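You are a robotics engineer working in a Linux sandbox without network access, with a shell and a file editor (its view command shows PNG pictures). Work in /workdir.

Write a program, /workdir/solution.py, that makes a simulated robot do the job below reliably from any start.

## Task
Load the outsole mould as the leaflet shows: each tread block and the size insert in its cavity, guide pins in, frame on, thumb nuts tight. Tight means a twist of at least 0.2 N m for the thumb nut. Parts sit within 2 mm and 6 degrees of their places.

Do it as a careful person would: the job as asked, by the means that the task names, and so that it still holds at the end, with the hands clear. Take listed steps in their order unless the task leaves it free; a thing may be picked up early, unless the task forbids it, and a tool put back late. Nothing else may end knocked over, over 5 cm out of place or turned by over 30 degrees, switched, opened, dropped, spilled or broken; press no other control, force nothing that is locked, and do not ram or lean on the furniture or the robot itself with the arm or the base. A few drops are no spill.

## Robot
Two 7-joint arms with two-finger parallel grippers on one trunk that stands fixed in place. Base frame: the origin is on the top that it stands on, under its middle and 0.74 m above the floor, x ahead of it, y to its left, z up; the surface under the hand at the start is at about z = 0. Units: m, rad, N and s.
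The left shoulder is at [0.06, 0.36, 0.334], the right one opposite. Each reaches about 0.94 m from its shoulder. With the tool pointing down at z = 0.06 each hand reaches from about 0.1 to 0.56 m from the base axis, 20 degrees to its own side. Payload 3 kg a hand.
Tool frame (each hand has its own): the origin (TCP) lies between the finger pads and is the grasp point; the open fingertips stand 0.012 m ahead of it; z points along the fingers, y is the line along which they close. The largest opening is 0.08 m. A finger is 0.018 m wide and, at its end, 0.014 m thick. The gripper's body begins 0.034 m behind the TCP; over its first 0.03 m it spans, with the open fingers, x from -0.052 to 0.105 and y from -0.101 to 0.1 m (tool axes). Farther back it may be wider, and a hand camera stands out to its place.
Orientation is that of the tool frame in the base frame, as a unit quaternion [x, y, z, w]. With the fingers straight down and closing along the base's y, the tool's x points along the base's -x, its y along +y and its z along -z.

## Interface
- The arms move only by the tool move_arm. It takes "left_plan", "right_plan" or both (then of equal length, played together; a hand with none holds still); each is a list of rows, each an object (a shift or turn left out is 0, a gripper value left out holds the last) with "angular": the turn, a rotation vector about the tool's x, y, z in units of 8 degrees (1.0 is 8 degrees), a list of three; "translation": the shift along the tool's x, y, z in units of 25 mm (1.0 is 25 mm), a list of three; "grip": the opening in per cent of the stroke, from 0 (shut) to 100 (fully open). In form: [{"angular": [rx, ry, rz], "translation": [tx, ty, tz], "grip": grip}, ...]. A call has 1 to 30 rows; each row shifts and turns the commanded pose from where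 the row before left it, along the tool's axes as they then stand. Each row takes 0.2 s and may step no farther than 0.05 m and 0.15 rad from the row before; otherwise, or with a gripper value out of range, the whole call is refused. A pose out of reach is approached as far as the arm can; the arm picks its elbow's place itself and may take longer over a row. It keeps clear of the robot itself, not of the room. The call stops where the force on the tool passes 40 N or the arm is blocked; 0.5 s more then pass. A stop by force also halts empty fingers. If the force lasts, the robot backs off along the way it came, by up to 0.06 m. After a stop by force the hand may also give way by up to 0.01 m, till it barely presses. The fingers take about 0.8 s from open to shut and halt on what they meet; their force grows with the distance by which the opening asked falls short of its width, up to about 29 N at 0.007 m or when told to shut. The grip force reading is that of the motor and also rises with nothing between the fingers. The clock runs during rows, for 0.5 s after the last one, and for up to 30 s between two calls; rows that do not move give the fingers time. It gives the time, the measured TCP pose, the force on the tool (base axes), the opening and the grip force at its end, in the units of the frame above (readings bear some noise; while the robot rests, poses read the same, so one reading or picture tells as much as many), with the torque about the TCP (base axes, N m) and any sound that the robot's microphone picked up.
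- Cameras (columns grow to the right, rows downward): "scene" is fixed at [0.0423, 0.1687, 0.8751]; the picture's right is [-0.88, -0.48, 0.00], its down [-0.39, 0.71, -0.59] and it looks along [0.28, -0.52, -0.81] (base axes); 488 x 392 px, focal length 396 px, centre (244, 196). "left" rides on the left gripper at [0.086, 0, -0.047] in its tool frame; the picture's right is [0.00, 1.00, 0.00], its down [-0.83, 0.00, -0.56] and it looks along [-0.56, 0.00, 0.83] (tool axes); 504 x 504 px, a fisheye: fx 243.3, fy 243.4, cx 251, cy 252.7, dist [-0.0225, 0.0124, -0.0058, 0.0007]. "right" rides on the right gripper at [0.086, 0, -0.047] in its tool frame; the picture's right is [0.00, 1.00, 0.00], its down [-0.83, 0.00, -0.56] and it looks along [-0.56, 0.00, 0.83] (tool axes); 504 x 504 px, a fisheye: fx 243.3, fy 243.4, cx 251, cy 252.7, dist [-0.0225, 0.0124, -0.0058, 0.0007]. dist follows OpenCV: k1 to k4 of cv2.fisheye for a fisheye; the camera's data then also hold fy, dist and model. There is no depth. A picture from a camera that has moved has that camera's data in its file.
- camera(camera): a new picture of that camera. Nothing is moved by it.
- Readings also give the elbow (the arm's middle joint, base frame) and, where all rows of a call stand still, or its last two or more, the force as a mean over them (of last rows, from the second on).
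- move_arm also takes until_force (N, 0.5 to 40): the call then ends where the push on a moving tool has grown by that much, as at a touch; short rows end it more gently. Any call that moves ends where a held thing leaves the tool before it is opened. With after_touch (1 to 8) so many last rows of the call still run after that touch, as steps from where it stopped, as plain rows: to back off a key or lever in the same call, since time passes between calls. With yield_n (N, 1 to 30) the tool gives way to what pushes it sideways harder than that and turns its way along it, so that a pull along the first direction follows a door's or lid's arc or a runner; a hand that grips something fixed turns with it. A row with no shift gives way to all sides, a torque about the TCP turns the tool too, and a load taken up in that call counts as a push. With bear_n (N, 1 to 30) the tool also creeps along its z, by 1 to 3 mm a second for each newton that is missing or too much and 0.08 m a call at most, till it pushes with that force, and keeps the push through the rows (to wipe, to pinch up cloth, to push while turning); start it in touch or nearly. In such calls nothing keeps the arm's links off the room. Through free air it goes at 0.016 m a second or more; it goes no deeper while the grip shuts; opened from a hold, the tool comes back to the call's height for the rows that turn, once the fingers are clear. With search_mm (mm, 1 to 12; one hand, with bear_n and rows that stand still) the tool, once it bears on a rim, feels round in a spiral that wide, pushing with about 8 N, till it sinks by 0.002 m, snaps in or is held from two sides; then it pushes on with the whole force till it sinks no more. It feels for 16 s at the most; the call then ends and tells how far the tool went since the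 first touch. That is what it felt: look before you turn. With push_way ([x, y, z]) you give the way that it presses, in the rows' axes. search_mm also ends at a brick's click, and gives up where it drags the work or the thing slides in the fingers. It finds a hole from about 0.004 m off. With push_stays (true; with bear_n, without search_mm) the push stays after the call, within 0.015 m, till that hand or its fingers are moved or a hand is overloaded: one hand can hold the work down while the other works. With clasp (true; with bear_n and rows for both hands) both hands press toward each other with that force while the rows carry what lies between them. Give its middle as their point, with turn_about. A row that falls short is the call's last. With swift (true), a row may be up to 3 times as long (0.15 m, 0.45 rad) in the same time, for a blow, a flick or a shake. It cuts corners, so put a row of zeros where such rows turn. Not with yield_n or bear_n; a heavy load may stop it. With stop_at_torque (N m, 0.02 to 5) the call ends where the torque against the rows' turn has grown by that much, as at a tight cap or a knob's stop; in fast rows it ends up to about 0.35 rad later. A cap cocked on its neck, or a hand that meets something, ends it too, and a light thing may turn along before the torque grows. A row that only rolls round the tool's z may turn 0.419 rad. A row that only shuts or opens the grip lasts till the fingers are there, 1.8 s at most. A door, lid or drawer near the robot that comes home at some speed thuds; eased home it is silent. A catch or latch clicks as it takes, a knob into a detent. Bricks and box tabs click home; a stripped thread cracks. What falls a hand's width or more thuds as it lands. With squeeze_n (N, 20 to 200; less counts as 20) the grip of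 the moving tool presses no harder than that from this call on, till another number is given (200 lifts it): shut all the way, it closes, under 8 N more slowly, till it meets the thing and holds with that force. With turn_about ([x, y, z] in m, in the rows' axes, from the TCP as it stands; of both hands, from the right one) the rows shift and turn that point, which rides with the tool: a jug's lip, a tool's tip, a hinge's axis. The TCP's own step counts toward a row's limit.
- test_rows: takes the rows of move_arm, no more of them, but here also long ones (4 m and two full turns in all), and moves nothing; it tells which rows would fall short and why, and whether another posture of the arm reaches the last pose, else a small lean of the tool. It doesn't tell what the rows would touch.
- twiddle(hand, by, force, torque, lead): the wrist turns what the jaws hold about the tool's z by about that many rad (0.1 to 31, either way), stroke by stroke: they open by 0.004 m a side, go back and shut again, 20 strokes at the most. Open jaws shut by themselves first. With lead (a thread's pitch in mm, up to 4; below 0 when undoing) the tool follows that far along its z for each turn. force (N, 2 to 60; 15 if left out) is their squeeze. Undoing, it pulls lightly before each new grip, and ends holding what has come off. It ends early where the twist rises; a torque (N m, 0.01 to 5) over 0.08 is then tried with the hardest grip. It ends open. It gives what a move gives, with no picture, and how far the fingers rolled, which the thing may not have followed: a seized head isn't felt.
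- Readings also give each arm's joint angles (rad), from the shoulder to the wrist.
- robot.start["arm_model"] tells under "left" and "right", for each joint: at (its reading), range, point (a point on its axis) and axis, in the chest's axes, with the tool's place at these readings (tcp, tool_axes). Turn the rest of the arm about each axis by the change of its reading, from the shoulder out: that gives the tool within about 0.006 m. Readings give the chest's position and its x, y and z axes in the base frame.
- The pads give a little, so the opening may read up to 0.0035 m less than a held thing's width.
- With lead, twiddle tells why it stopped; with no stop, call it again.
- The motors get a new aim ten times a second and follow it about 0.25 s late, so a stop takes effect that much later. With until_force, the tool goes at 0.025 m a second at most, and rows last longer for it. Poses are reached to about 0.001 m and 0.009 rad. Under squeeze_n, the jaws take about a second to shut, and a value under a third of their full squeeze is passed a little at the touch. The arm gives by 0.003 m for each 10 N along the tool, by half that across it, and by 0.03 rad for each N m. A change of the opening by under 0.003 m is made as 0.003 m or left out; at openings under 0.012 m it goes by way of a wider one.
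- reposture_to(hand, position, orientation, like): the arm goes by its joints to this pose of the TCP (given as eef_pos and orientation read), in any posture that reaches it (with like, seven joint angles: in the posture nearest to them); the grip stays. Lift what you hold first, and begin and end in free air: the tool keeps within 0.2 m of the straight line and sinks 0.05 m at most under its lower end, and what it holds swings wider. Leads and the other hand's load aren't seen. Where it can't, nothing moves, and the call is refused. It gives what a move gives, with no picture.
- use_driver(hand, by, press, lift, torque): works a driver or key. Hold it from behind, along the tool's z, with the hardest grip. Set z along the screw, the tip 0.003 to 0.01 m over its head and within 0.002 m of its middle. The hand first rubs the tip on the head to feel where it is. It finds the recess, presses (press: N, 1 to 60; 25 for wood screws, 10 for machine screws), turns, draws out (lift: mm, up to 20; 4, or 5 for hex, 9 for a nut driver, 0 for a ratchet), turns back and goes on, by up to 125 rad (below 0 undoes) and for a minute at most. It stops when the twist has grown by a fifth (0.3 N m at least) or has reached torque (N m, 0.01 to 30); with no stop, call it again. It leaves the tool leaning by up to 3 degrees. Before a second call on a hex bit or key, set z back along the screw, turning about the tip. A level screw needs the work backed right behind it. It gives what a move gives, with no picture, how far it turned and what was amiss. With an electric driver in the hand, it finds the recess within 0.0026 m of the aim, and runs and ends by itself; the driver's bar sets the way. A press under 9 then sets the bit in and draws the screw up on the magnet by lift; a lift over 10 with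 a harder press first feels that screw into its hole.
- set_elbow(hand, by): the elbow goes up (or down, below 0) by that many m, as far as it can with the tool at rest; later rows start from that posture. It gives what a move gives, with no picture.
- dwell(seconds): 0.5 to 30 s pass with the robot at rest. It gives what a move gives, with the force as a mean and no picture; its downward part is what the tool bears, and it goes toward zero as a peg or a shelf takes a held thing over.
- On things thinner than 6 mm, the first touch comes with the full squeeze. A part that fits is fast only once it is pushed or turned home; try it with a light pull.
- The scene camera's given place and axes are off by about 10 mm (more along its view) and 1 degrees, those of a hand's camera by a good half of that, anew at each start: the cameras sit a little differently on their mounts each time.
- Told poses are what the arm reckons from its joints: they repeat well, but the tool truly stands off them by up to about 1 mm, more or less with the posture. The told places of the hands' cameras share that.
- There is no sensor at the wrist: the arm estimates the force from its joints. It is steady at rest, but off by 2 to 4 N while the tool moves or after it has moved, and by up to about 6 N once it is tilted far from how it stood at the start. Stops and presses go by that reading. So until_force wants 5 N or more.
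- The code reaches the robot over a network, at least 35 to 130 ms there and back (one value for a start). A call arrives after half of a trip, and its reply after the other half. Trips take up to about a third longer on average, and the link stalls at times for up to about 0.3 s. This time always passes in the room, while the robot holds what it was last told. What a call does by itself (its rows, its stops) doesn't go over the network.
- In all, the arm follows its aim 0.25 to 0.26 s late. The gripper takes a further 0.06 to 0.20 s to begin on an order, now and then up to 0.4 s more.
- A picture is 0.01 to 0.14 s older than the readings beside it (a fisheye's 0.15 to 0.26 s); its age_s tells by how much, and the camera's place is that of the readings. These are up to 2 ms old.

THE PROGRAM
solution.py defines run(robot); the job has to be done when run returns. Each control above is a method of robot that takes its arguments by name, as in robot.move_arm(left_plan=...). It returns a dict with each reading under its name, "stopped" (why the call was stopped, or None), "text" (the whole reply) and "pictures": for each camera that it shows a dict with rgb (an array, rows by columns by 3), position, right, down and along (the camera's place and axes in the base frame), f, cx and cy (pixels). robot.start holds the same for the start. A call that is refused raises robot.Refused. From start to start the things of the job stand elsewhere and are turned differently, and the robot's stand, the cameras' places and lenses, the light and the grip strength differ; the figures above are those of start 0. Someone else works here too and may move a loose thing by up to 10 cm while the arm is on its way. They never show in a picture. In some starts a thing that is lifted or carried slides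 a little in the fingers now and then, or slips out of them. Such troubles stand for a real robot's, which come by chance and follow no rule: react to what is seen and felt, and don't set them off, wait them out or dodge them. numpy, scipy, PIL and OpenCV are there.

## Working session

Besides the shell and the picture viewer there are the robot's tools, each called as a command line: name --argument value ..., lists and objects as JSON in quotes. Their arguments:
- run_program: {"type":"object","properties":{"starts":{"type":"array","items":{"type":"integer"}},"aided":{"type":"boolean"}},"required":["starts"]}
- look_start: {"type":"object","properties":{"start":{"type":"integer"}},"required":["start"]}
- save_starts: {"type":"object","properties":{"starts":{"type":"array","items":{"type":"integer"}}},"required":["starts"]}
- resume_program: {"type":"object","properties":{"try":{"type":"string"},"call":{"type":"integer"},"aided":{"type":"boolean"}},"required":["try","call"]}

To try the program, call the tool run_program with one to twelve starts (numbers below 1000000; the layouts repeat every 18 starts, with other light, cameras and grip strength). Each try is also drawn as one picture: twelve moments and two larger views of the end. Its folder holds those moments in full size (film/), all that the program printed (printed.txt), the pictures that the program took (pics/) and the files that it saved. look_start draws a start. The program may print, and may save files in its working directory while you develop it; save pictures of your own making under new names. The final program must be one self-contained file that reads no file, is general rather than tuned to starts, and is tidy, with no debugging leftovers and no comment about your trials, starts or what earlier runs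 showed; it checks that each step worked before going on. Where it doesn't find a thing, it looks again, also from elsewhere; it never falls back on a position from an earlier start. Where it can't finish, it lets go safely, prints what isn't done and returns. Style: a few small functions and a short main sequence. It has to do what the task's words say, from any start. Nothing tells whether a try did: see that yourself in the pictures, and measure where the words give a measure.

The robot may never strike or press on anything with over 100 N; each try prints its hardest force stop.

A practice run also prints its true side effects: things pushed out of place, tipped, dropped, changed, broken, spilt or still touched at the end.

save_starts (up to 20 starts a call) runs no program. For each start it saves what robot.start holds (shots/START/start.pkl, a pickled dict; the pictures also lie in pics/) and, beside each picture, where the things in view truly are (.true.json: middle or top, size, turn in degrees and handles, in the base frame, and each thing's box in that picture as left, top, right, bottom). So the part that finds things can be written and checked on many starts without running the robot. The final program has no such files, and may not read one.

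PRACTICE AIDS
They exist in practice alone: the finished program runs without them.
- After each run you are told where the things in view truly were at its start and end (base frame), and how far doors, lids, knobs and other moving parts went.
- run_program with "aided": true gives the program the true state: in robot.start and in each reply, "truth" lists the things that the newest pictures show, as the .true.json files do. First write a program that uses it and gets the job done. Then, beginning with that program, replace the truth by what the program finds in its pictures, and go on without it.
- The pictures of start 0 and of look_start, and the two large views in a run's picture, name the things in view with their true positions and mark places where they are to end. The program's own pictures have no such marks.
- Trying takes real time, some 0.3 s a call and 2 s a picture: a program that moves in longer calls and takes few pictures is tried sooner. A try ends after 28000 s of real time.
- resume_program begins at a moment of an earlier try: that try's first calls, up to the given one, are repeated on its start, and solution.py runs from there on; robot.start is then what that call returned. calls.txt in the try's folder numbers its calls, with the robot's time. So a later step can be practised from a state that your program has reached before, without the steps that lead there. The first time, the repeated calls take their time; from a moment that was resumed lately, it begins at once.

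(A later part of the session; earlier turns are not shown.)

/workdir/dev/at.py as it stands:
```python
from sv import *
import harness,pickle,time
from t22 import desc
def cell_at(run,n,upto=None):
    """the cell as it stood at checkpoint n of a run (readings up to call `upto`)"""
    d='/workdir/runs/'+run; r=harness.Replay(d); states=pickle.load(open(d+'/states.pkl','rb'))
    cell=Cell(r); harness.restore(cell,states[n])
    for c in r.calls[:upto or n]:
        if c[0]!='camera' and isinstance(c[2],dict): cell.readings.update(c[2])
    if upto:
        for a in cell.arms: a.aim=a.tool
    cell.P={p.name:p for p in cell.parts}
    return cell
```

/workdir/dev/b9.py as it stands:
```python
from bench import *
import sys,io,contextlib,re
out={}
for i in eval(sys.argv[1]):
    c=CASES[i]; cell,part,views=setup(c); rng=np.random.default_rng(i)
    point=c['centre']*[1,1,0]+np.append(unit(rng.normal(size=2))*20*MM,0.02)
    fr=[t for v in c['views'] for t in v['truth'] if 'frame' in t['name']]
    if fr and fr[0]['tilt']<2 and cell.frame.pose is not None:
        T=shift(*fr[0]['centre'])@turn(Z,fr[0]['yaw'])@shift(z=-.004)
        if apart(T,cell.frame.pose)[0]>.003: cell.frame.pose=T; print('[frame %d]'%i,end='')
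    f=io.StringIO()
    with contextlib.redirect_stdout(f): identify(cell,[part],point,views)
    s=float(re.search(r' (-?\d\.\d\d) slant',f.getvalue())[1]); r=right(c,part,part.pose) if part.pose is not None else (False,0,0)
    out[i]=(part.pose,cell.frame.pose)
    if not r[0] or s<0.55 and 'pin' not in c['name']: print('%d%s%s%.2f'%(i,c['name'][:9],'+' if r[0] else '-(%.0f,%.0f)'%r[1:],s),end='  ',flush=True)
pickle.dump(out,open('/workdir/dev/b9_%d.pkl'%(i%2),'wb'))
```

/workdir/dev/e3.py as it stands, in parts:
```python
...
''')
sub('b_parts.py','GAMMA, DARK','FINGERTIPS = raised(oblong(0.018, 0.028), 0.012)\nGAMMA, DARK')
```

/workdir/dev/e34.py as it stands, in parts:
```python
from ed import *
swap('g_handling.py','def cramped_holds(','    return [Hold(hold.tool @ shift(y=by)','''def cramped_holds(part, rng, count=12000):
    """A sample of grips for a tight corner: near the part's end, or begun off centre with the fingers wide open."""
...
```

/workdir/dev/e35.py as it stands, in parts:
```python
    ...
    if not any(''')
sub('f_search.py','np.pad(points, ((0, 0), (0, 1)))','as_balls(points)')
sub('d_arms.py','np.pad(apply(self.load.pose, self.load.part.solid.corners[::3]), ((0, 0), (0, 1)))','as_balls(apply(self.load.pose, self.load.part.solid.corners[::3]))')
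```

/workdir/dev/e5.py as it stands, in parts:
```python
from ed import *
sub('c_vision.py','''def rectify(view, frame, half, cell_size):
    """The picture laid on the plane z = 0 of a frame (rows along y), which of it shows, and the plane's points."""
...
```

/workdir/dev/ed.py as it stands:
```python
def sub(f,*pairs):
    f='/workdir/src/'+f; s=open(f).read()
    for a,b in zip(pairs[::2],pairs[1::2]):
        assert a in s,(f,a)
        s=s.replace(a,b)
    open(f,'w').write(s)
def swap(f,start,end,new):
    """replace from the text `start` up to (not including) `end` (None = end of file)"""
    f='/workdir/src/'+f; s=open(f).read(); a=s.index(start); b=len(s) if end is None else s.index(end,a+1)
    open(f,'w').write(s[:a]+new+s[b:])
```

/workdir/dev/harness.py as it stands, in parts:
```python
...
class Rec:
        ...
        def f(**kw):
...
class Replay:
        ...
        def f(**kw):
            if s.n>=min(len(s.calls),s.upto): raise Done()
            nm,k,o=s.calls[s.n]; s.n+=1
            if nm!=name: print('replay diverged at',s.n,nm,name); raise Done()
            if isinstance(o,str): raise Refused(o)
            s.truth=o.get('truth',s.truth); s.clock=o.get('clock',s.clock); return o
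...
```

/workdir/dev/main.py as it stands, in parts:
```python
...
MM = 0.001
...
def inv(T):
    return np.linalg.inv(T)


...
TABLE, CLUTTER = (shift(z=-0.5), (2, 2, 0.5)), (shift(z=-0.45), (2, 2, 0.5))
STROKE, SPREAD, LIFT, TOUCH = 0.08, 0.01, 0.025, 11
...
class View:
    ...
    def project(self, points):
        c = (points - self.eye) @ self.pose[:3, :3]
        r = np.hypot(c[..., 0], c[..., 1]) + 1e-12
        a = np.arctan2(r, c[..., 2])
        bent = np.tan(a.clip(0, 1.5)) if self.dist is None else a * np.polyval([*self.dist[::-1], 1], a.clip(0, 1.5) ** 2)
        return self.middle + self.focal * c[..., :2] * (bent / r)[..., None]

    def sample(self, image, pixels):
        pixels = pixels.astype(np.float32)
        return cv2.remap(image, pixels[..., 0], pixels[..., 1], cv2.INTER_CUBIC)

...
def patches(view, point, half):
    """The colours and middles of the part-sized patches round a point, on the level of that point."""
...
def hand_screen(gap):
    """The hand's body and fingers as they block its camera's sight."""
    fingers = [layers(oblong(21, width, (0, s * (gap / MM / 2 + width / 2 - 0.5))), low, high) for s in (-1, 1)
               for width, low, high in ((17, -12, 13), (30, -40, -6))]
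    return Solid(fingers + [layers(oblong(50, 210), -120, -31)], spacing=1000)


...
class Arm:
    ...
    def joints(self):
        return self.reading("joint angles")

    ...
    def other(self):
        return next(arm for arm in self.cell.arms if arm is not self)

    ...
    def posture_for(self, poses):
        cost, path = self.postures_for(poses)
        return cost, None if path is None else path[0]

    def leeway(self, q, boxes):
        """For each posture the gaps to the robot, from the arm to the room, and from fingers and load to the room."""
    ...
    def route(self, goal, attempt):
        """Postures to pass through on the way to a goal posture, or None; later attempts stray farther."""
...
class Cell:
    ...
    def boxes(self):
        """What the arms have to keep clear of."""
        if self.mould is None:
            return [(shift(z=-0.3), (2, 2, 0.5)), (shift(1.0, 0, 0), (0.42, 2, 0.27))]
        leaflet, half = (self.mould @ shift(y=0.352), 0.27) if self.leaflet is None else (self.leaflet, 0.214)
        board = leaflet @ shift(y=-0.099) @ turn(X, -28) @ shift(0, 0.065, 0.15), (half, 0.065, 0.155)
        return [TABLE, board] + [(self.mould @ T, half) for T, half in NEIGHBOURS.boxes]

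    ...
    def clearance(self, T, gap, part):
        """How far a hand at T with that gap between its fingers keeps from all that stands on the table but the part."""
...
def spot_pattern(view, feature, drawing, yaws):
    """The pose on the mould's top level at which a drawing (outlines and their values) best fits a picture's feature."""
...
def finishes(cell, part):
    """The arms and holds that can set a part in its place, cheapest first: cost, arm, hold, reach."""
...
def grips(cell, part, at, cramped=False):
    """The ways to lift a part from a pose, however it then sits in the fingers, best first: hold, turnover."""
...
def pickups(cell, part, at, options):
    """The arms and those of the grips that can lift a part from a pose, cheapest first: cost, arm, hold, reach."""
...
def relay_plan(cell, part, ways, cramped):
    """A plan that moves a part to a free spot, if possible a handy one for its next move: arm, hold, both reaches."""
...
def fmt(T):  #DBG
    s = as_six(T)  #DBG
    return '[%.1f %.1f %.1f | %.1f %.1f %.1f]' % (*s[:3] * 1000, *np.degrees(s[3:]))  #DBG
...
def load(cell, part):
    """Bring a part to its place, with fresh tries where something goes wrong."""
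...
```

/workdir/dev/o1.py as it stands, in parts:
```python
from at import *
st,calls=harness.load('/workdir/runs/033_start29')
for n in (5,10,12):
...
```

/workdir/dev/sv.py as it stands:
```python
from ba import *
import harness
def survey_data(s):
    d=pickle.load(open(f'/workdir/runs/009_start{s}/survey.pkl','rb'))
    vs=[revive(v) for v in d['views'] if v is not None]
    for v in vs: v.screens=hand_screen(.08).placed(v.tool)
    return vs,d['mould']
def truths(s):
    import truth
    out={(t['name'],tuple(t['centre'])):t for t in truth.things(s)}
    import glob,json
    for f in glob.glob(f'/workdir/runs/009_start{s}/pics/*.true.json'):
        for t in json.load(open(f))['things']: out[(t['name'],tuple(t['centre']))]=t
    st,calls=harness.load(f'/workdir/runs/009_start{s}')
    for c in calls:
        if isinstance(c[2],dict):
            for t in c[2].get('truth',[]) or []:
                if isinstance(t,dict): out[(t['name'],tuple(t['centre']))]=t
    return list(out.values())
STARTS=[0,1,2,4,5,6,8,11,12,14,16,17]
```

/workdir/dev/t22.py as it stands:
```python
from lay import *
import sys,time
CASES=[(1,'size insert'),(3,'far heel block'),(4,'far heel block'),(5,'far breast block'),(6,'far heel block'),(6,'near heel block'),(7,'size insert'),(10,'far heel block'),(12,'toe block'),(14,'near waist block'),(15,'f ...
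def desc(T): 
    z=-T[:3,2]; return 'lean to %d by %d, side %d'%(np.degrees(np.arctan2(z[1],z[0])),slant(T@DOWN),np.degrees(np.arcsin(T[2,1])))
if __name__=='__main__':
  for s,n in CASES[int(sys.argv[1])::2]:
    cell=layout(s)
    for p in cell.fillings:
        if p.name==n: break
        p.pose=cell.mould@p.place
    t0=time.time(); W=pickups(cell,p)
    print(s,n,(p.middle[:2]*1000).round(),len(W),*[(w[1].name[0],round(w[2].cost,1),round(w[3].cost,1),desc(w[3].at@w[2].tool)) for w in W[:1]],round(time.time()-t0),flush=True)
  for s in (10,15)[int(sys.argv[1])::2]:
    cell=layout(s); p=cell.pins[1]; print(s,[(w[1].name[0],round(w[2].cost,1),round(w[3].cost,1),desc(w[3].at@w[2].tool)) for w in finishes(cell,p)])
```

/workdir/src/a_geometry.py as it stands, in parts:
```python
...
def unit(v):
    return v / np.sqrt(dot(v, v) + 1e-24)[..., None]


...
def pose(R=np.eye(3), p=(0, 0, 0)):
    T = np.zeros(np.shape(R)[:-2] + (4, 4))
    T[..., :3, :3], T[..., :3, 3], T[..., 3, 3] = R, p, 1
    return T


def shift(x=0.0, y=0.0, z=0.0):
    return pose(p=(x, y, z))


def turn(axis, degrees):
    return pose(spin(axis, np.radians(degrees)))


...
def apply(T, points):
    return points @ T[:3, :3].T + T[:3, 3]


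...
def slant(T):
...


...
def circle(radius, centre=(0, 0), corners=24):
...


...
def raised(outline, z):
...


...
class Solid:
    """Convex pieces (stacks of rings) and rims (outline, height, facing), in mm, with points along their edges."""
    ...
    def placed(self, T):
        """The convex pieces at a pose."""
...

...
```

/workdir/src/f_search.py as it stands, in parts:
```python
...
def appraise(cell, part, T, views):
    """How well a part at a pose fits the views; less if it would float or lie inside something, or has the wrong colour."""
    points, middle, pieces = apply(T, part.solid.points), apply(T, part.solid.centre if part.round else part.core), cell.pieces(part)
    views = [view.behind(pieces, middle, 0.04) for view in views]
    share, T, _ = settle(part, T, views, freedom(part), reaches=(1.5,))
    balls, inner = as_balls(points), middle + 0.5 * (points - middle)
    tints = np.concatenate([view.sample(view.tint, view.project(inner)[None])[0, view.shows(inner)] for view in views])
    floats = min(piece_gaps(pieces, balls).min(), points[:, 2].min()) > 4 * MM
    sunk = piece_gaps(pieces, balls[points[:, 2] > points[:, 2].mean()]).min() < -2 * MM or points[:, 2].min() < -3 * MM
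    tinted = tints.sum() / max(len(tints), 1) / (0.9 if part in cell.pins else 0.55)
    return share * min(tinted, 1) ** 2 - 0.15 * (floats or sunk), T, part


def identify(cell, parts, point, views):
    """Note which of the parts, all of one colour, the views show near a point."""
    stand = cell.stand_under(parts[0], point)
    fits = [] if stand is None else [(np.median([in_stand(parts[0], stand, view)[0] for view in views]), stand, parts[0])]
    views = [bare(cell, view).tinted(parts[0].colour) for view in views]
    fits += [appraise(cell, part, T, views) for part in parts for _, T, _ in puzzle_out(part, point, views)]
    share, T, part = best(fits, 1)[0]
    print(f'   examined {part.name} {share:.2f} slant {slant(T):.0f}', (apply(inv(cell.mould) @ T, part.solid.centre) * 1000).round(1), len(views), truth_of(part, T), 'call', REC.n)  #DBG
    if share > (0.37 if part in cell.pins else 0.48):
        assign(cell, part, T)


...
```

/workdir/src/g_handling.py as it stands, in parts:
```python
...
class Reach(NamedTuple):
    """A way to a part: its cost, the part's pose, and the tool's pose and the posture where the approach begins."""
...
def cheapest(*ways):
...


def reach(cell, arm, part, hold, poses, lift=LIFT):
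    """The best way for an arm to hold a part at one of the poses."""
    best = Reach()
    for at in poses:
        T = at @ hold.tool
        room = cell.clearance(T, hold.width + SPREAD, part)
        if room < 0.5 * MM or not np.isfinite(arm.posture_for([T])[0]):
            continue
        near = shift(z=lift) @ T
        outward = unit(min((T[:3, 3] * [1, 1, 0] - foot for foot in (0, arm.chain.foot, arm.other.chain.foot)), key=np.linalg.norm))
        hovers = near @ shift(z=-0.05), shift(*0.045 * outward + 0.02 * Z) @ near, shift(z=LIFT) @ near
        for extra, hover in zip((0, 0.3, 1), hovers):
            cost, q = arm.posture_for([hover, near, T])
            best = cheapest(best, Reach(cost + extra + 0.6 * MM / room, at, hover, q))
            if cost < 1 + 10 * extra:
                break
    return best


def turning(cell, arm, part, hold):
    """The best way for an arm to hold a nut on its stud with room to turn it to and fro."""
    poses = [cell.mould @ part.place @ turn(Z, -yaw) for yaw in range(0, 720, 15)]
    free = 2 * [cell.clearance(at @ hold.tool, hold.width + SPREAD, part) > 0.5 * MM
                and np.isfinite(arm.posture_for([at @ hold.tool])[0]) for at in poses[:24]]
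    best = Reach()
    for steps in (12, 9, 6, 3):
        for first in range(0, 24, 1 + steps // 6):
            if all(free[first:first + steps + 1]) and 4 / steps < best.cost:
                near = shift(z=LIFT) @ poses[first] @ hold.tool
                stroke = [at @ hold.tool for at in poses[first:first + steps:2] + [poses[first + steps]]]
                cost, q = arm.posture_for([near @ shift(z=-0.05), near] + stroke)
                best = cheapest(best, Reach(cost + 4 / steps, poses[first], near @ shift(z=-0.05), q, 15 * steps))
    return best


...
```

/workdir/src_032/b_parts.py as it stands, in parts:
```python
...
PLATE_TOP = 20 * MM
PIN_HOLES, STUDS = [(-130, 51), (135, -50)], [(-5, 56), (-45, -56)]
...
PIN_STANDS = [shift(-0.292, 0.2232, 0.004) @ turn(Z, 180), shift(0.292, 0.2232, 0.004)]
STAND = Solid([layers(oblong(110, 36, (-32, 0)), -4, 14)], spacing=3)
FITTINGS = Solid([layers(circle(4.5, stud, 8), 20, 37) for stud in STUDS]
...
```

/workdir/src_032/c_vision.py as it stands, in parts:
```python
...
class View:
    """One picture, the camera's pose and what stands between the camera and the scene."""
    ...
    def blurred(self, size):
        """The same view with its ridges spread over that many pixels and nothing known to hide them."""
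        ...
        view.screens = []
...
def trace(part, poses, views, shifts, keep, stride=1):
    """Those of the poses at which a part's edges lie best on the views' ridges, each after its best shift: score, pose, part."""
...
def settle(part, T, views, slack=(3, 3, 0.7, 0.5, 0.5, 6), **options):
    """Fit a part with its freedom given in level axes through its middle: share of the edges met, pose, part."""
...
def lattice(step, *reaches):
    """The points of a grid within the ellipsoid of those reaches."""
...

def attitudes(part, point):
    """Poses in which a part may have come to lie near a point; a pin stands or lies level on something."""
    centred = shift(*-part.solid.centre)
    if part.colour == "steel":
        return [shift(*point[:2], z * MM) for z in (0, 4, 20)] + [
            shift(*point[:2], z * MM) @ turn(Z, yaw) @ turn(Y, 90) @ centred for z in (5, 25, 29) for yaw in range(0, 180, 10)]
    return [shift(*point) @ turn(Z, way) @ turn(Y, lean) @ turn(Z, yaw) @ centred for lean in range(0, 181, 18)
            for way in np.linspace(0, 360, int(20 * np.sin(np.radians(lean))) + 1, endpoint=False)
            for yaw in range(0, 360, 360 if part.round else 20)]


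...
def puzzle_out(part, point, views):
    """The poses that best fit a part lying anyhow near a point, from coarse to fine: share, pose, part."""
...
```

```bash
cd /workdir/dev; python3 b9.py "[i for i,c in enumerate(CASES) if 'pin' in c['name']]" > /tmp/before.txt &
cat > e36.py <<'E'
from ed import *
sub('c_vision.py','''def attitudes(part, point):''','''def leaning(pin, mouth, views):
    """The poses that best fit a pin that leans with its foot caught in the mouth of a hole: share, pose, pin."""
    poses = [mouth @ turn(Z, yaw) @ turn(Y, lean) @ shift(z=-5 * MM) for lean in range(22, 60, 6) for yaw in range(0, 360, 8)]
    guesses = trace(pin, poses, [view.blurred(3) for view in views], lattice(1.5, 3, 3, 1.5) * MM, 6, 2)
    return [settle(pin, T, views, (1.5, 1.5, 1, 4, 4, 4)) for _, T, _ in guesses]


def attitudes(part, point):''','for z in (0, 4, 20)]','for z in (0, 20)]')
sub('b_parts.py','''STAND = Solid(''','''PIN_MOUTHS = [T @ shift(z=14 * MM) for T in PIN_STANDS] + [shift(x * MM, y * MM, PLATE_TOP) for x, y in PIN_HOLES]
STAND = Solid(''')
sub('f_search.py','''    fits += [appraise(cell, part, T, views) for part in parts for _, T, _ in puzzle_out(part, point, views)]
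''','''    guesses = [guess for part in parts for guess in puzzle_out(part, point, views)]
    for mouth in cell.mould @ PIN_MOUTHS if parts[0] in cell.pins else ():
        guesses += leaning(parts[0], mouth, views) if np.linalg.norm(mouth[:3, 3] - point) < 0.05 else []
    fits += [appraise(cell, part, T, views) for _, T, part in guesses]
''','balls[points[:, 2] > points[:, 2].mean()]','balls[points[:, 2] > points[:, 2].min() + 7 * MM]',
'- 0.15 * (floats or sunk)','- (0.3 if part in cell.pins else 0.15) * (floats or sunk)')
E
wait; cat /tmp/before.txt; echo; python3 e36.py; cd ..; ./build.sh; cd dev; cat > l1.py <<'E'
from at import *
run='033_start32'; st,calls=harness.load('/workdir/runs/'+run)
def views_upto(cell,n):
    out=[]
    for k in range(n,0,-1):
        if calls[k-1][0]=='camera':
            name,pic=list(calls[k-1][2]['pictures'].items())[0]; arm=cell.arms[name=='right']
            v=View(pic,arm.mount); v.tool=v.told@inv(arm.lens); g=[c[2][name+'_finger_gap'] for c in calls[:k] if c[0]!='camera' and isinstance(c[2],dict)][-1]
            v.screens=hand_screen(g).placed(v.tool); out.append(v)
            if len(out)==3: return out
for n,uv in ((350,(-292,223)),(373,(-307,230)),(382,(-31,-1)),(395,(-57,0)),(403,(-69,2)),(413,(-77,0)),(446,(-306,231)),(576,(-305,230)),(483,(-95,122))):
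    cell=cell_at(run,343); pin=cell.pins[0]; main.REC.truth=calls[n-1][2].get('truth'); t=time.time()
    identify(cell,[pin],apply(cell.mould,np.array([*uv,20])*MM),views_upto(cell,n))
    if pin.pose is not None and n==350:
        arm,h,b,e=relay_plan(cell,pin,finishes(cell,pin),False); print(arm.name,desc(b.at@h.tool),slant(e.at),h.cost,b.cost,e.cost,fmt(h.tool))
E
python3 l1.py & python3 b9.py "[i for i,c in enumerate(CASES) if 'pin' in c['name']]" > /tmp/after.txt; wait; cat /tmp/after.txt
```

```text
1heel guid-(5,0)0.48  14heel guid-(4,0)0.49  25heel guid-(0,0)0.35  [frame 37]37heel guid-(3,13)0.46  [frame 38]38heel guid-(2,13)0.48  [frame 39]
1heel guid-(5,0)0.48  14heel guid-(4,0)0.49  25heel guid-(0,0)0.35  [frame 37]37heel guid-(3,13)0.46  [frame 38]38heel guid-(2,13)0.48  [frame 39]Traceback (most recent call last):
  File "/workdir/dev/l1.py", line 12, in <module>
    cell=cell_at(run,343); pin=cell.pins[0]; main.REC.truth=calls[n-1][2].get('truth'); t=time.time()
                                             ^^^^^^^^
AttributeError: module 'main' has no attribute 'REC'
```

```bash
cd /workdir/dev; sed -i 's/main.REC.truth=calls\[n-1\]\[2\].get(.truth.)/main.REC=cell.robot; cell.robot.truth=calls[n-1][2].get("truth")/' l1.py; python3 l1.py & python3 b9.py "range(1,80,2)" > /tmp/after.txt; wait; cat /tmp/after.txt
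```

```text
   examined heel guide pin 0.65 slant 39 [-301.7  227.4   33.3] 3 TRUE [ 0.8 -0.3 -1.3] yaw 44 tilt 38 call 0
left lean to 49 by 0, side 0 0.2396081991114658 0.018545338783646212 0.34501241744193994 0.41991696368216375 [-1.9 -0.0 37.3 | -169.7 -0.4 -59.7]
   examined heel guide pin 0.77 slant 38 [-301.5  229.1   31.7] 3 TRUE [-1.  -0.1  0.3] yaw 44 tilt 38 call 0
   examined heel guide pin 0.53 slant 0 [-56.8   0.6  42.5] 3 TRUE [ 15.4  12.8 -18.5] yaw -97 tilt 0 call 0
   examined heel guide pin 0.27 slant 0 [-69.6   0.9  42.5] 3 TRUE [ 15.1  -0.1 -18.5] yaw -89 tilt 0 call 0
   examined heel guide pin 0.36 slant 90 [-76.5   0.8  25. ] 3 TRUE [15.2 -7.  -1. ] yaw 168 tilt 0 call 0
   examined heel guide pin 0.36 slant 90 [-105.8   -1.7   25. ] 3 TRUE [-16.3   0.7  -1. ] yaw 177 tilt 0 call 0
   examined heel guide pin 0.76 slant 39 [-300.9  229.5   32.1] 3 TRUE [-1.3  0.5 -0.1] yaw 37 tilt 38 call 0
   examined heel guide pin 0.77 slant 40 [-301.2  229.6   32.2] 3 TRUE [-1.4  0.3 -0.2] yaw 36 tilt 38 call 0
   examined heel guide pin 0.26 slant 90 [-103.6  122.5   25. ] 3 TRUE none call 0
1heel guid-(5,0)0.48  25heel guid-(0,0)0.35  [frame 35][frame 37]37heel guid-(3,13)0.46  [frame 39]67far thumb+0.52  
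```

```bash
cd /workdir/dev; cat > p17.py <<'E'
from at import *
cell=cell_at('033_start22',92); main.REC=cell.robot; p=cell.fillings[1]; arm=cell.arms[1]; arm.shunned=[]; arm.known.clear()
cell.rng=np.random.default_rng(int(sys.argv[1]))
print(p.middle*1e3,arm.joints.round(2),arm.gap)
ways=pickups(cell,p,p.pose,grips(cell,p,p.pose,True))
for c,a,h,b in ways[:3]:
    T=b.at@h.tool; near=shift(z=LIFT)@T
    print(round(c,1),desc(T),round(h.width*1e3),'hover',((b.hover-near)[:3,3]*1e3).round(),b.posture.round(2),(arm.leeway(b.posture[None],cell.boxes()+[CLUTTER])*1e3).round())
    for d in range(0,360,45):
      for r,z in ((.045,.02),(.08,.03)):
        hv=shift(r*np.cos(np.radians(d)),r*np.sin(np.radians(d)),z)@near; mid=pose(hv[:3,:3],(hv+near)[:3,3]/2)
        cost,q=arm.posture_for([hv,mid,near,T])
        if q is not None:
            t=time.time(); ok=[arm.route(q,k) is not None for k in (0,1)]
            print('    ',d,r,round(cost,1),(arm.leeway(q[None],cell.boxes()+[CLUTTER])*1e3).round(),ok,round(time.time()-t,1))
E
python3 p17.py 0 > /tmp/a0 & python3 p17.py 1 > /tmp/a1; wait; cat /tmp/a0 /tmp/a1
```

```text
[ 145.64 -494.65   10.02] [-0.27  0.34  0.26  2.39 -0.09  1.26  0.08] 0.0254
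[ 145.64 -494.65   10.02] [-0.27  0.34  0.26  2.39 -0.09  1.26  0.08] 0.0254Traceback (most recent call last):
  File "/workdir/dev/p17.py", line 5, in <module>
    ways=pickups(cell,p,p.pose,grips(cell,p,p.pose,True))
                               ~~~~~^^^^^^^^^^^^^^^^^^^^
  File "/workdir/dev/main.py", line 1490, in grips
    if upright(at):
       ~~~~~~~^^^^
  File "/workdir/dev/main.py", line 89, in upright
    return slant(T) < 16
           ~~~~~^^^
  File "/workdir/dev/main.py", line 85, in slant
    return np.degrees(np.arccos(np.clip(T[2, 2], -1, 1)))
                                        ~^^^^^^
TypeError: 'NoneType' object is not subscriptable
Traceback (most recent call last):
  File "/workdir/dev/p17.py", line 5, in <module>
    ways=pickups(cell,p,p.pose,grips(cell,p,p.pose,True))
                               ~~~~~^^^^^^^^^^^^^^^^^^^^
  File "/workdir/dev/main.py", line 1490, in grips
    if upright(at):
       ~~~~~~~^^^^
  File "/workdir/dev/main.py", line 89, in upright
    return slant(T) < 16
           ~~~~~^^^
  File "/workdir/dev/main.py", line 85, in slant
    return np.degrees(np.arccos(np.clip(T[2, 2], -1, 1)))
                                        ~^^^^^^
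TypeError: 'NoneType' object is not subscriptable
```

```bash
cd /workdir/dev; sed -i 's/^cell.rng=np/p.pose=cell_at("033_start22",76).fillings[1].pose; cell.rng=np/' p17.py; python3 p17.py 0 > /tmp/a0 & python3 p17.py 1 > /tmp/a1; wait; cat /tmp/a0 /tmp/a1
```

```text
[ 145.64 -494.65   10.02] [-0.27  0.34  0.26  2.39 -0.09  1.26  0.08] 0.0254
7.5 lean to -13 by 38, side 0 70 hover [ 0.  0. 25.] [ 1.48  1.4  -1.28  2.96  1.2   1.6  -1.18] [[ 6.  5. 13.]]
     45 0.08 1.9 [[11. 31. 18.]] [True, True] 0.7
8.1 lean to -12 by 42, side 0 70 hover [ 0.  0. 25.] [ 1.36  1.01 -1.32  2.98  0.95  1.27 -1.02] [[ 6.  4. 13.]]
     45 0.08 1.9 [[ 9. 31. 18.]] [True, True] 0.9
8.8 lean to -10 by 42, side 0 70 hover [ 0.  0. 25.] [ 1.54  1.49 -1.22  2.95  1.2   1.68 -1.23] [[ 5.  4. 13.]]
     45 0.045 2.2 [[ 3. 11.  8.]] [True, True] 0.8
     45 0.08 1.8 [[ 9. 31. 18.]] [True, True] 1.0
[ 145.64 -494.65   10.02] [-0.27  0.34  0.26  2.39 -0.09  1.26  0.08] 0.0254
7.4 lean to -13 by 40, side 0 70 hover [ 0.  0. 25.] [ 1.47  1.39 -1.26  2.95  1.18  1.59 -1.18] [[ 6.  5. 13.]]
     45 0.08 2.0 [[10. 32. 18.]] [True, True] 0.8
8.2 lean to -13 by 31, side 0 70 hover [ 0.  0. 25.] [ 1.5   1.44 -1.26  3.    1.35  1.57 -1.23] [[8. 5. 4.]]
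8.3 lean to -8 by 32, side 0 15 hover [ 0.  0. 25.] [ 1.48  1.5  -1.25  3.    1.32  1.58 -1.34] [[17.  6. 13.]]
```

```bash
cd /workdir/dev; cat > e37.py <<'E'
from ed import *
swap('g_handling.py','def reach(','def turning(','''def lead_ins(arm, near):
    """Straight ways down to a pose and their costs: along the fingers, from clear of the robot's feet, from any side."""
    outward = unit(min((near[:3, 3] * (X + Y) - foot for foot in (0, arm.chain.foot, arm.other.chain.foot)), key=np.linalg.norm))
    yield 0, [near @ shift(z=-0.05), near]
    yield 0.3, [shift(*0.045 * outward + 0.02 * Z) @ near, near]
    for aside in raised(circle(0.08, corners=8), 0.03):
        yield 1, [shift(*share * aside) @ near for share in (1, 0.5, 0)]


def reach(cell, arm, part, hold, poses):
    """The best way for an arm to hold a part at one of the poses."""
    best = Reach()
    for at in poses:
        T = at @ hold.tool
        room = cell.clearance(T, hold.width + SPREAD, part)
        if room > 0.5 * MM and np.isfinite(arm.posture_for([T, shift(z=LIFT) @ T])[0]):
            for extra, way in lead_ins(arm, shift(z=LIFT) @ T):
                cost, q = arm.posture_for(way + [T])
                best = cheapest(best, Reach(cost + extra + 0.6 * MM / room, at, way[0], q))
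                if cost < 1 + 10 * extra:
                    break
    return best


''')
E
python3 e37.py; cd ..; ./build.sh; cd dev; grep -n "lift=\|, LIFT)" ../src/g*.py; cat > p18.py <<'E'
from at import *
cell=cell_at('033_start22',92); main.REC=cell.robot; p=cell.fillings[1]; arm=cell.arms[1]; arm.shunned=[]; arm.known.clear()
p.pose=cell_at("033_start22",76).fillings[1].pose
for seed in eval(sys.argv[1]):
  cell.rng=np.random.default_rng(seed); t=time.time()
  ways=pickups(cell,p,p.pose,grips(cell,p,p.pose,True)); print('seed',seed,len(ways),round(time.time()-t))
  for c,a,h,b in ways[:2]:
    T=b.at@h.tool; near=shift(z=LIFT)@T
    print('  ',round(c,1),desc(T),round(h.width*1e3),round(h.outcome.width*1e3),'hover',((b.hover-near)[:3,3]*1e3).round(),b.posture.round(2),(arm.leeway(b.posture[None],cell.boxes()+[CLUTTER])*1e3).round(),arm.route(b.posture,0) is not None)
E
python3 p18.py 0,1,2 > /tmp/a0 & python3 p18.py 3,4,5 > /tmp/a1; wait; cat /tmp/a0 /tmp/a1
```

```text
seed 0 4 30
   7.3 lean to -13 by 38, side 0 70 16 hover [57. 57. 30.] [ 1.61  1.25 -1.38  2.88  1.11  1.6  -0.92] [[11. 31. 18.]] True
   7.7 lean to -12 by 42, side 0 70 16 hover [57. 57. 30.] [ 1.54  0.98 -1.39  2.88  0.93  1.41 -0.81] [[ 9. 31. 18.]] True
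seed 1 1 23
   7.1 lean to -13 by 40, side 0 70 16 hover [57. 57. 30.] [ 1.63  1.37 -1.35  2.86  1.14  1.72 -0.97] [[10. 32. 18.]] True
seed 2 1 30
   7.0 lean to -13 by 41, side 0 70 16 hover [57. 57. 30.] [ 1.51  0.8  -1.43  2.9   0.83  1.26 -0.71] [[10. 31. 18.]] True
seed 3 0 27
seed 4 0 34
seed 5 1 24
   7.2 lean to -13 by 40, side 0 70 16 hover [57. 57. 30.] [ 1.52  0.79 -1.43  2.91  0.84  1.26 -0.71] [[ 9. 32. 18.]] True
```

```bash
cd /workdir/dev; cat > o3.py <<'E'
from at import *
st,calls=harness.load('/workdir/runs/033_start29')
M=shift(.245,-.35)@turn(Z,-90)
for n in (5,10):
    pic=calls[n-1][2]['pictures']['right']; v=View(pic)
    T=spot_pattern(v,(1/3,)*3,[(PLATE, 1)] + [(c[2], -1) for c in CAVITIES.values()],range(0,360,4)); print(fmt(T))
    sight = (v.eye - M[:3, 3]) / v.eye[2]
    print([(round(s,2),fmt(inv(M)@T)) for T,s in [max((fit(MOULD, shift(*sight*r+[a,b,0])@M, [v], (8, 8, 8, 1, 1, 2), (5, 4, 3, 2, 1.5)) for r in (0,-.01,.01) for a in (-.008,0,.008) for b in (-.008,0,.008)),key=lambda f:f[1])]])
    for name,p in (('cav',(-100,15,14)),('cav2',(50,25,14)),('plate',(0,-60,20)),('table',(0,-120,0))):
        print(name,v.sample(v.rgb,v.project(apply(M,np.array([p])*MM))[None]).round())
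    print([(c,(p[:2]*1e3).round()) for c,p in patches(v,np.append(v.eye[:2],.01),.85*v.eye[2])])
E
python3 o3.py
```

```text
[329.9 62.6 0.0 | 0.0 0.0 180.0]
[(np.float64(0.27), '[-4.9 1.1 -8.3 | 0.2 0.5 -0.1]')]
cav [[[254. 252. 249.]]]
cav2 [[[174. 169. 160.]]]
plate [[[255. 255. 255.]]]
table [[[255. 255. 255.]]]
[('brass', array([ 195., -511.])), ('brass', array([  93., -219.])), ('brass', array([564., -56.])), ('brass', array([474., 111.])), ('brass', array([329., 114.])), ('grey', array([ 552., -531.])), ('grey', array([ 537., -519.])), ('grey', array([ 531., -512.])), ('grey', array([ 533., -457.])), ('grey', array([ 253., -455.])), ('grey', array([ 228., -428.])), ('grey', array([ 268., -427.])), ('grey', array([ 273., -394.])), ('grey', array([ 222., -392.])), ('grey', array([ 549., -382.])), ('grey', array([ 538., -371.])), ('grey', array([ 226., -355.])), ('grey', array([ 266., -355.])), ('grey', array([ 244., -314.])), ('grey', array([ 230., -275.])), ('grey', array([ 264., -275.])), ('grey', array([ 211., -136.])), ('grey', array([470., -97.])), ('grey', array([470., -96.])), ('grey', array([470., -94.])), ('grey', array([470., -93.])), ('grey', array([470., -91.])), ('grey', array([470., -90.])), ('grey', array([470., -88.])), ('grey', array([470., -87.])), ('grey', array([470., -86.])), ('grey', array([470., -84.])), ('grey', array([470., -82.])), ('grey', array([470., -81.])), ('grey', array([470., -80.])), ('grey', array([470., -79.])), ('grey', array([470., -77.])), ('grey', array([470., -76.])), ('grey', array([470., -74.])), ('grey', array([470., -73.])), ('grey', array([470., -72.])), ('grey', array([470., -71.])), ('grey', array([470., -69.])), ('grey', array([216., -51.])), ('grey', array([216., -51.])), ('grey', array([-10.,   8.])), ('grey', array([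 8., 20.])), ('grey', array([219.,  72.])), ('grey', array([317.,  76.])), ('grey', array([244.,  80.])), ('grey', array([298.,  79.]))]
[597.9 -590.1 0.0 | 0.0 0.0 -56.0]
[(np.float64(0.28), '[6.5 5.0 -5.4 | -0.0 -0.1 0.2]')]
cav [[[184. 178. 166.]]]
cav2 [[[187. 182. 166.]]]
plate [[[255. 255. 255.]]]
table [[[253. 254. 253.]]]
[('brass', array([ 292., -597.])), ('brass', array([ 404., -575.])), ('brass', array([ 196., -529.])), ('brass', array([ 229., -244.])), ('black', array([ 388., -680.])), ('grey', array([ 468., -643.])), ('grey', array([ 589., -621.])), ('grey', array([ 470., -621.])), ('grey', array([ 588., -617.])), ('grey', array([ 472., -602.])), ('grey', array([ 553., -520.])), ('grey', array([ 545., -516.])), ('grey', array([ 253., -467.])), ('grey', array([ 542., -459.])), ('grey', array([ 228., -438.])), ('grey', array([ 268., -437.])), ('grey', array([ 222., -402.])), ('grey', array([ 273., -403.])), ('grey', array([ 549., -366.])), ('grey', array([ 225., -364.])), ('grey', array([ 265., -364.])), ('grey', array([ 229., -282.])), ('grey', array([ 264., -282.])), ('grey', array([ 262., -245.])), ('grey', array([ 210., -157.])), ('grey', array([ 470., -116.])), ('grey', array([ 470., -115.])), ('grey', array([ 470., -114.])), ('grey', array([ 470., -113.])), ('grey', array([ 470., -112.])), ('grey', array([ 470., -111.]))]
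```

```bash
cd /workdir; for s in 30 19 56 70 21 24 33 32; do echo "== $s"; grep -n "^[a-z ]*: \|SLIP\|REFUSED\|relay\|frame plan" runs/033_start$s/log.txt | cut -c1-130 | head -32; done
```

```text
== 30
29:   relay far thumb nut left tilt 45 28 slant 86 60 width 26 3.8 1.3 1.5 
41:   relay far heel block right tilt 28 28 slant 0 0 width 10 1.1 0.7 1.1 
66:   relay near breast block right tilt 0 0 slant 0 0 width 10 0.0 1.1 0.4 
101:   REFUSED 260 reposture_to it found no way there; nothing moved
113:   relay near front block right tilt 0 0 slant 0 0 width 10 0.0 0.9 1.4 
120:   REFUSED 314 reposture_to it found no way there; nothing moved
121:   REFUSED 316 reposture_to it found no way there; nothing moved
126:   relay toe block right tilt 0 0 slant 0 0 width 15 0.6 0.7 0.9 
151:   frame plan 1.5198233595619013 [(-90, 0), (-90, 27)]
158:   relay far thumb nut right tilt 25 60 slant 89 4 width 26 -0.1 1.1 0.9 
161:   SLIP at [-267.   91.  109.] call 439
162:far thumb nut: it slipped out of the right hand
165:   relay far thumb nut left tilt 22 60 slant 179 98 width 26 0.1 0.4 1.1 
170:   relay far thumb nut left tilt 0 54 slant 54 0 width 26 0.0 0.3 1.0 
== 19
38:   relay far heel block right tilt 28 28 slant 0 0 width 10 1.1 0.8 0.7 
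63:   relay near breast block right tilt 0 0 slant 0 0 width 10 0.0 0.4 1.5 
105:   REFUSED 289 reposture_to it found no way there; nothing moved
110:   relay near front block right tilt 45 60 slant 79 64 width 43 2.7 1.1 1.1 
112:near front block: it is not where it was seen
117:   relay near front block left tilt 25 2 slant 56 51 width 28 3.6 1.9 0.3 
119:near front block: it is not where it was seen
122:   relay near front block right tilt 25 25 slant 0 0 width 70 2.5 1.1 0.3 
128:near front block: it is not where it was seen
154:   REFUSED 446 reposture_to it found no way there; nothing moved
159:   frame plan inf None
160:   frame plan 1.3186017548152433 [(-90, 0), (-90, 27)]
165:   frame plan 1.3747774208356995 [(-90, 0), (-90, 27)]
221:   relay near thumb nut right tilt 0 60 slant 83 61 width 26 3.0 1.1 1.0 
226:   relay near thumb nut left tilt 15 60 slant 88 13 width 26 0.9 0.8 1.0 
229:   SLIP at [-245.   35.   49.] call 657
230:near thumb nut: it slipped out of the left hand
233:   relay near thumb nut left tilt 0 56 slant 56 0 width 26 0.0 0.3 1.2 
== 56
29:   relay size insert left tilt 22 22 slant 0 0 width 34 1.2 1.0 0.5 
40:   relay far heel block right tilt 22 22 slant 0 0 width 16 1.2 0.8 0.9 
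43:far heel block: it is not between the fingers
46:   relay far heel block right tilt 48 48 slant 0 0 width 16 2.2 0.7 0.6 
78:   relay far waist block right tilt 0 0 slant 0 0 width 16 0.3 0.7 0.4 
105:near waist block: it does not go in
128:   relay near front block right tilt 0 0 slant 0 0 width 10 0.0 0.5 1.0 
148:toe block: it does not go in
171:   frame plan inf None
172:   frame plan 1.3272225030926594 [(-90, 0), (-90, 27)]
177:   frame plan 1.3005428182835264 [(-90, 0), (-90, 27)]
181:   SLIP at [-173.  166.   76.] call 472
182:frame: it slipped out of the left hand
183:   SLIP at [110. 174.  67.] call 473
186:   frame plan 1.3611224031848996 [(-90, 0), (-90, 27)]
190:   SLIP at [105. 181.  78.] call 493
191:frame: it slipped out of the right hand
194:   frame plan 1.3623905739424678 [(-90, 0), (-90, 27)]
249:   relay near thumb nut right tilt 45 28 slant 88 15 width 26 1.8 1.3 0.9 
327:near thumb nut: the left arm falls short
== 70
36:   relay far heel block left tilt 22 22 slant 0 0 width 16 1.2 0.9 1.0 
47:   relay far breast block right tilt 28 28 slant 0 0 width 16 1.7 1.1 0.6 
48:   REFUSED 107 reposture_to it found no way there; nothing moved
51:   REFUSED 118 reposture_to it found no way there; nothing moved
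52:   REFUSED 120 reposture_to it found no way there; nothing moved
53:   REFUSED 121 reposture_to it found no way there; nothing moved
141:   frame plan 1.574907649767825 [(-90, 15), (-90, 27)]
199:   relay near thumb nut left tilt 22 60 slant 90 8 width 26 0.0 0.4 1.4 
== 21
36:   relay far heel block right tilt 22 22 slant 0 0 width 70 3.1 1.2 1.0 
96:   relay far front block left tilt 12 12 slant 0 0 width 16 0.8 1.0 0.4 
114:   relay toe block left tilt 22 22 slant 0 0 width 15 1.5 0.5 0.6 
139:   frame plan 1.560496912308198 [(-90, 15), (-90, 34)]
== 24
38:size insert: it does not go in
49:   relay far heel block right tilt 55 55 slant 0 0 width 17 3.1 0.9 0.8 
67:   relay near heel block left tilt 6 6 slant 0 0 width 70 2.3 1.5 1.1 
73:near heel block: it is not where it was seen
84:near heel block: it does not go in
101:   relay far waist block left tilt 48 48 slant 0 0 width 10 1.9 0.7 0.8 
126:   relay near ball block left tilt 22 22 slant 0 0 width 15 1.5 0.7 0.6 
128:near ball block: the left arm falls short
131:   relay near ball block left tilt 22 22 slant 0 0 width 16 1.5 0.7 0.6 
151:far front block: it does not go in
188:   frame plan 1.5676095280718614 [(-90, 0), (-90, 27)]
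192:   SLIP at [142. 182.  78.] call 486
193:frame: it slipped out of the right hand
196:   frame plan 1.5159032590459898 [(-90, 0), (-90, 27)]
251:   relay near thumb nut left tilt 0 54 slant 54 0 width 26 0.0 0.8 1.1 
253:near thumb nut: the fingers have no room there
255:   relay near thumb nut left tilt 15 60 slant 54 9 width 26 0.6 0.8 1.5 
258:near thumb nut: it is not between the fingers
261:   relay near thumb nut right tilt 15 60 slant 54 9 width 26 0.6 1.1 1.4 
264:near thumb nut: it is not between the fingers
267:   relay near thumb nut left tilt 0 56 slant 56 0 width 26 0.7 0.9 1.1 
== 33
64:   relay far waist block right tilt 0 0 slant 0 0 width 16 0.3 0.9 1.0 
77:   relay far ball block left tilt 38 38 slant 0 0 width 16 2.1 0.7 0.5 
106:   relay far front block right tilt 57 57 slant 0 0 width 15 2.9 0.8 0.6 
117:   relay near front block right tilt 23 23 slant 0 0 width 70 2.7 1.5 0.8 
118:near front block: the right arm finds no way
120:   relay near front block right tilt 20 20 slant 0 0 width 70 3.0 1.6 0.8 
121:near front block: the right arm finds no way
123:   relay near front block right tilt 23 23 slant 0 0 width 70 2.4 2.5 0.8 
124:near front block: the right arm finds no way
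126:   relay near front block right tilt 24 24 slant 0 0 width 36 2.5 2.3 0.8 
129:near front block: the right arm finds no way
131:   relay near front block left tilt 15 15 slant 0 0 width 10 0.6 1.4 0.6 
163:   frame plan 1.4778560579367344 [(-90, 0), (-90, 34)]
172:far thumb nut: it is not where it was seen
226:   relay near thumb nut right tilt 2 0 slant 2 0 width 26 0.0 1.4 0.8 
== 32
57:   relay near breast block right tilt 12 12 slant 0 0 width 16 0.8 0.7 0.9 
92:   REFUSED 230 reposture_to it found no way there; nothing moved
97:   relay far front block right tilt 0 0 slant 0 0 width 10 0.0 0.4 1.0 
100:far front block: it is not between the fingers
103:   relay far front block right tilt 0 0 slant 0 0 width 10 0.0 0.4 1.0 
124:   SLIP at [175.  79. 123.] call 313
125:toe block: it slipped out of the right hand
138:   SLIP at [-292.  223.  115.] call 343
139:heel guide pin: it slipped out of the left hand
145:   relay heel guide pin left tilt 17 17 slant 0 0 width 70 2.2 0.7 0.4 
147:heel guide pin: it is not where it was seen
152:heel guide pin: it is not where it was seen
157:heel guide pin: it is not where it was seen
160:   relay heel guide pin left tilt 30 68 slant 90 90 width 45 1.3 1.3 1.3 
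162:heel guide pin: it is not where it was seen
174:   REFUSED 504 reposture_to it found no way there; nothing moved
175:   REFUSED 506 reposture_to it found no way there; nothing moved
176:   REFUSED 508 reposture_to it found no way there; nothing moved
177:   REFUSED 510 reposture_to it found no way there; nothing moved
178:   REFUSED 512 reposture_to it found no way there; nothing moved
179:   REFUSED 514 reposture_to it found no way there; nothing moved
180:   REFUSED 516 reposture_to it found no way there; nothing moved
181:   REFUSED 518 reposture_to it found no way there; nothing moved
186:heel guide pin: it is not to be seen
201:heel guide pin: it is not to be seen
```

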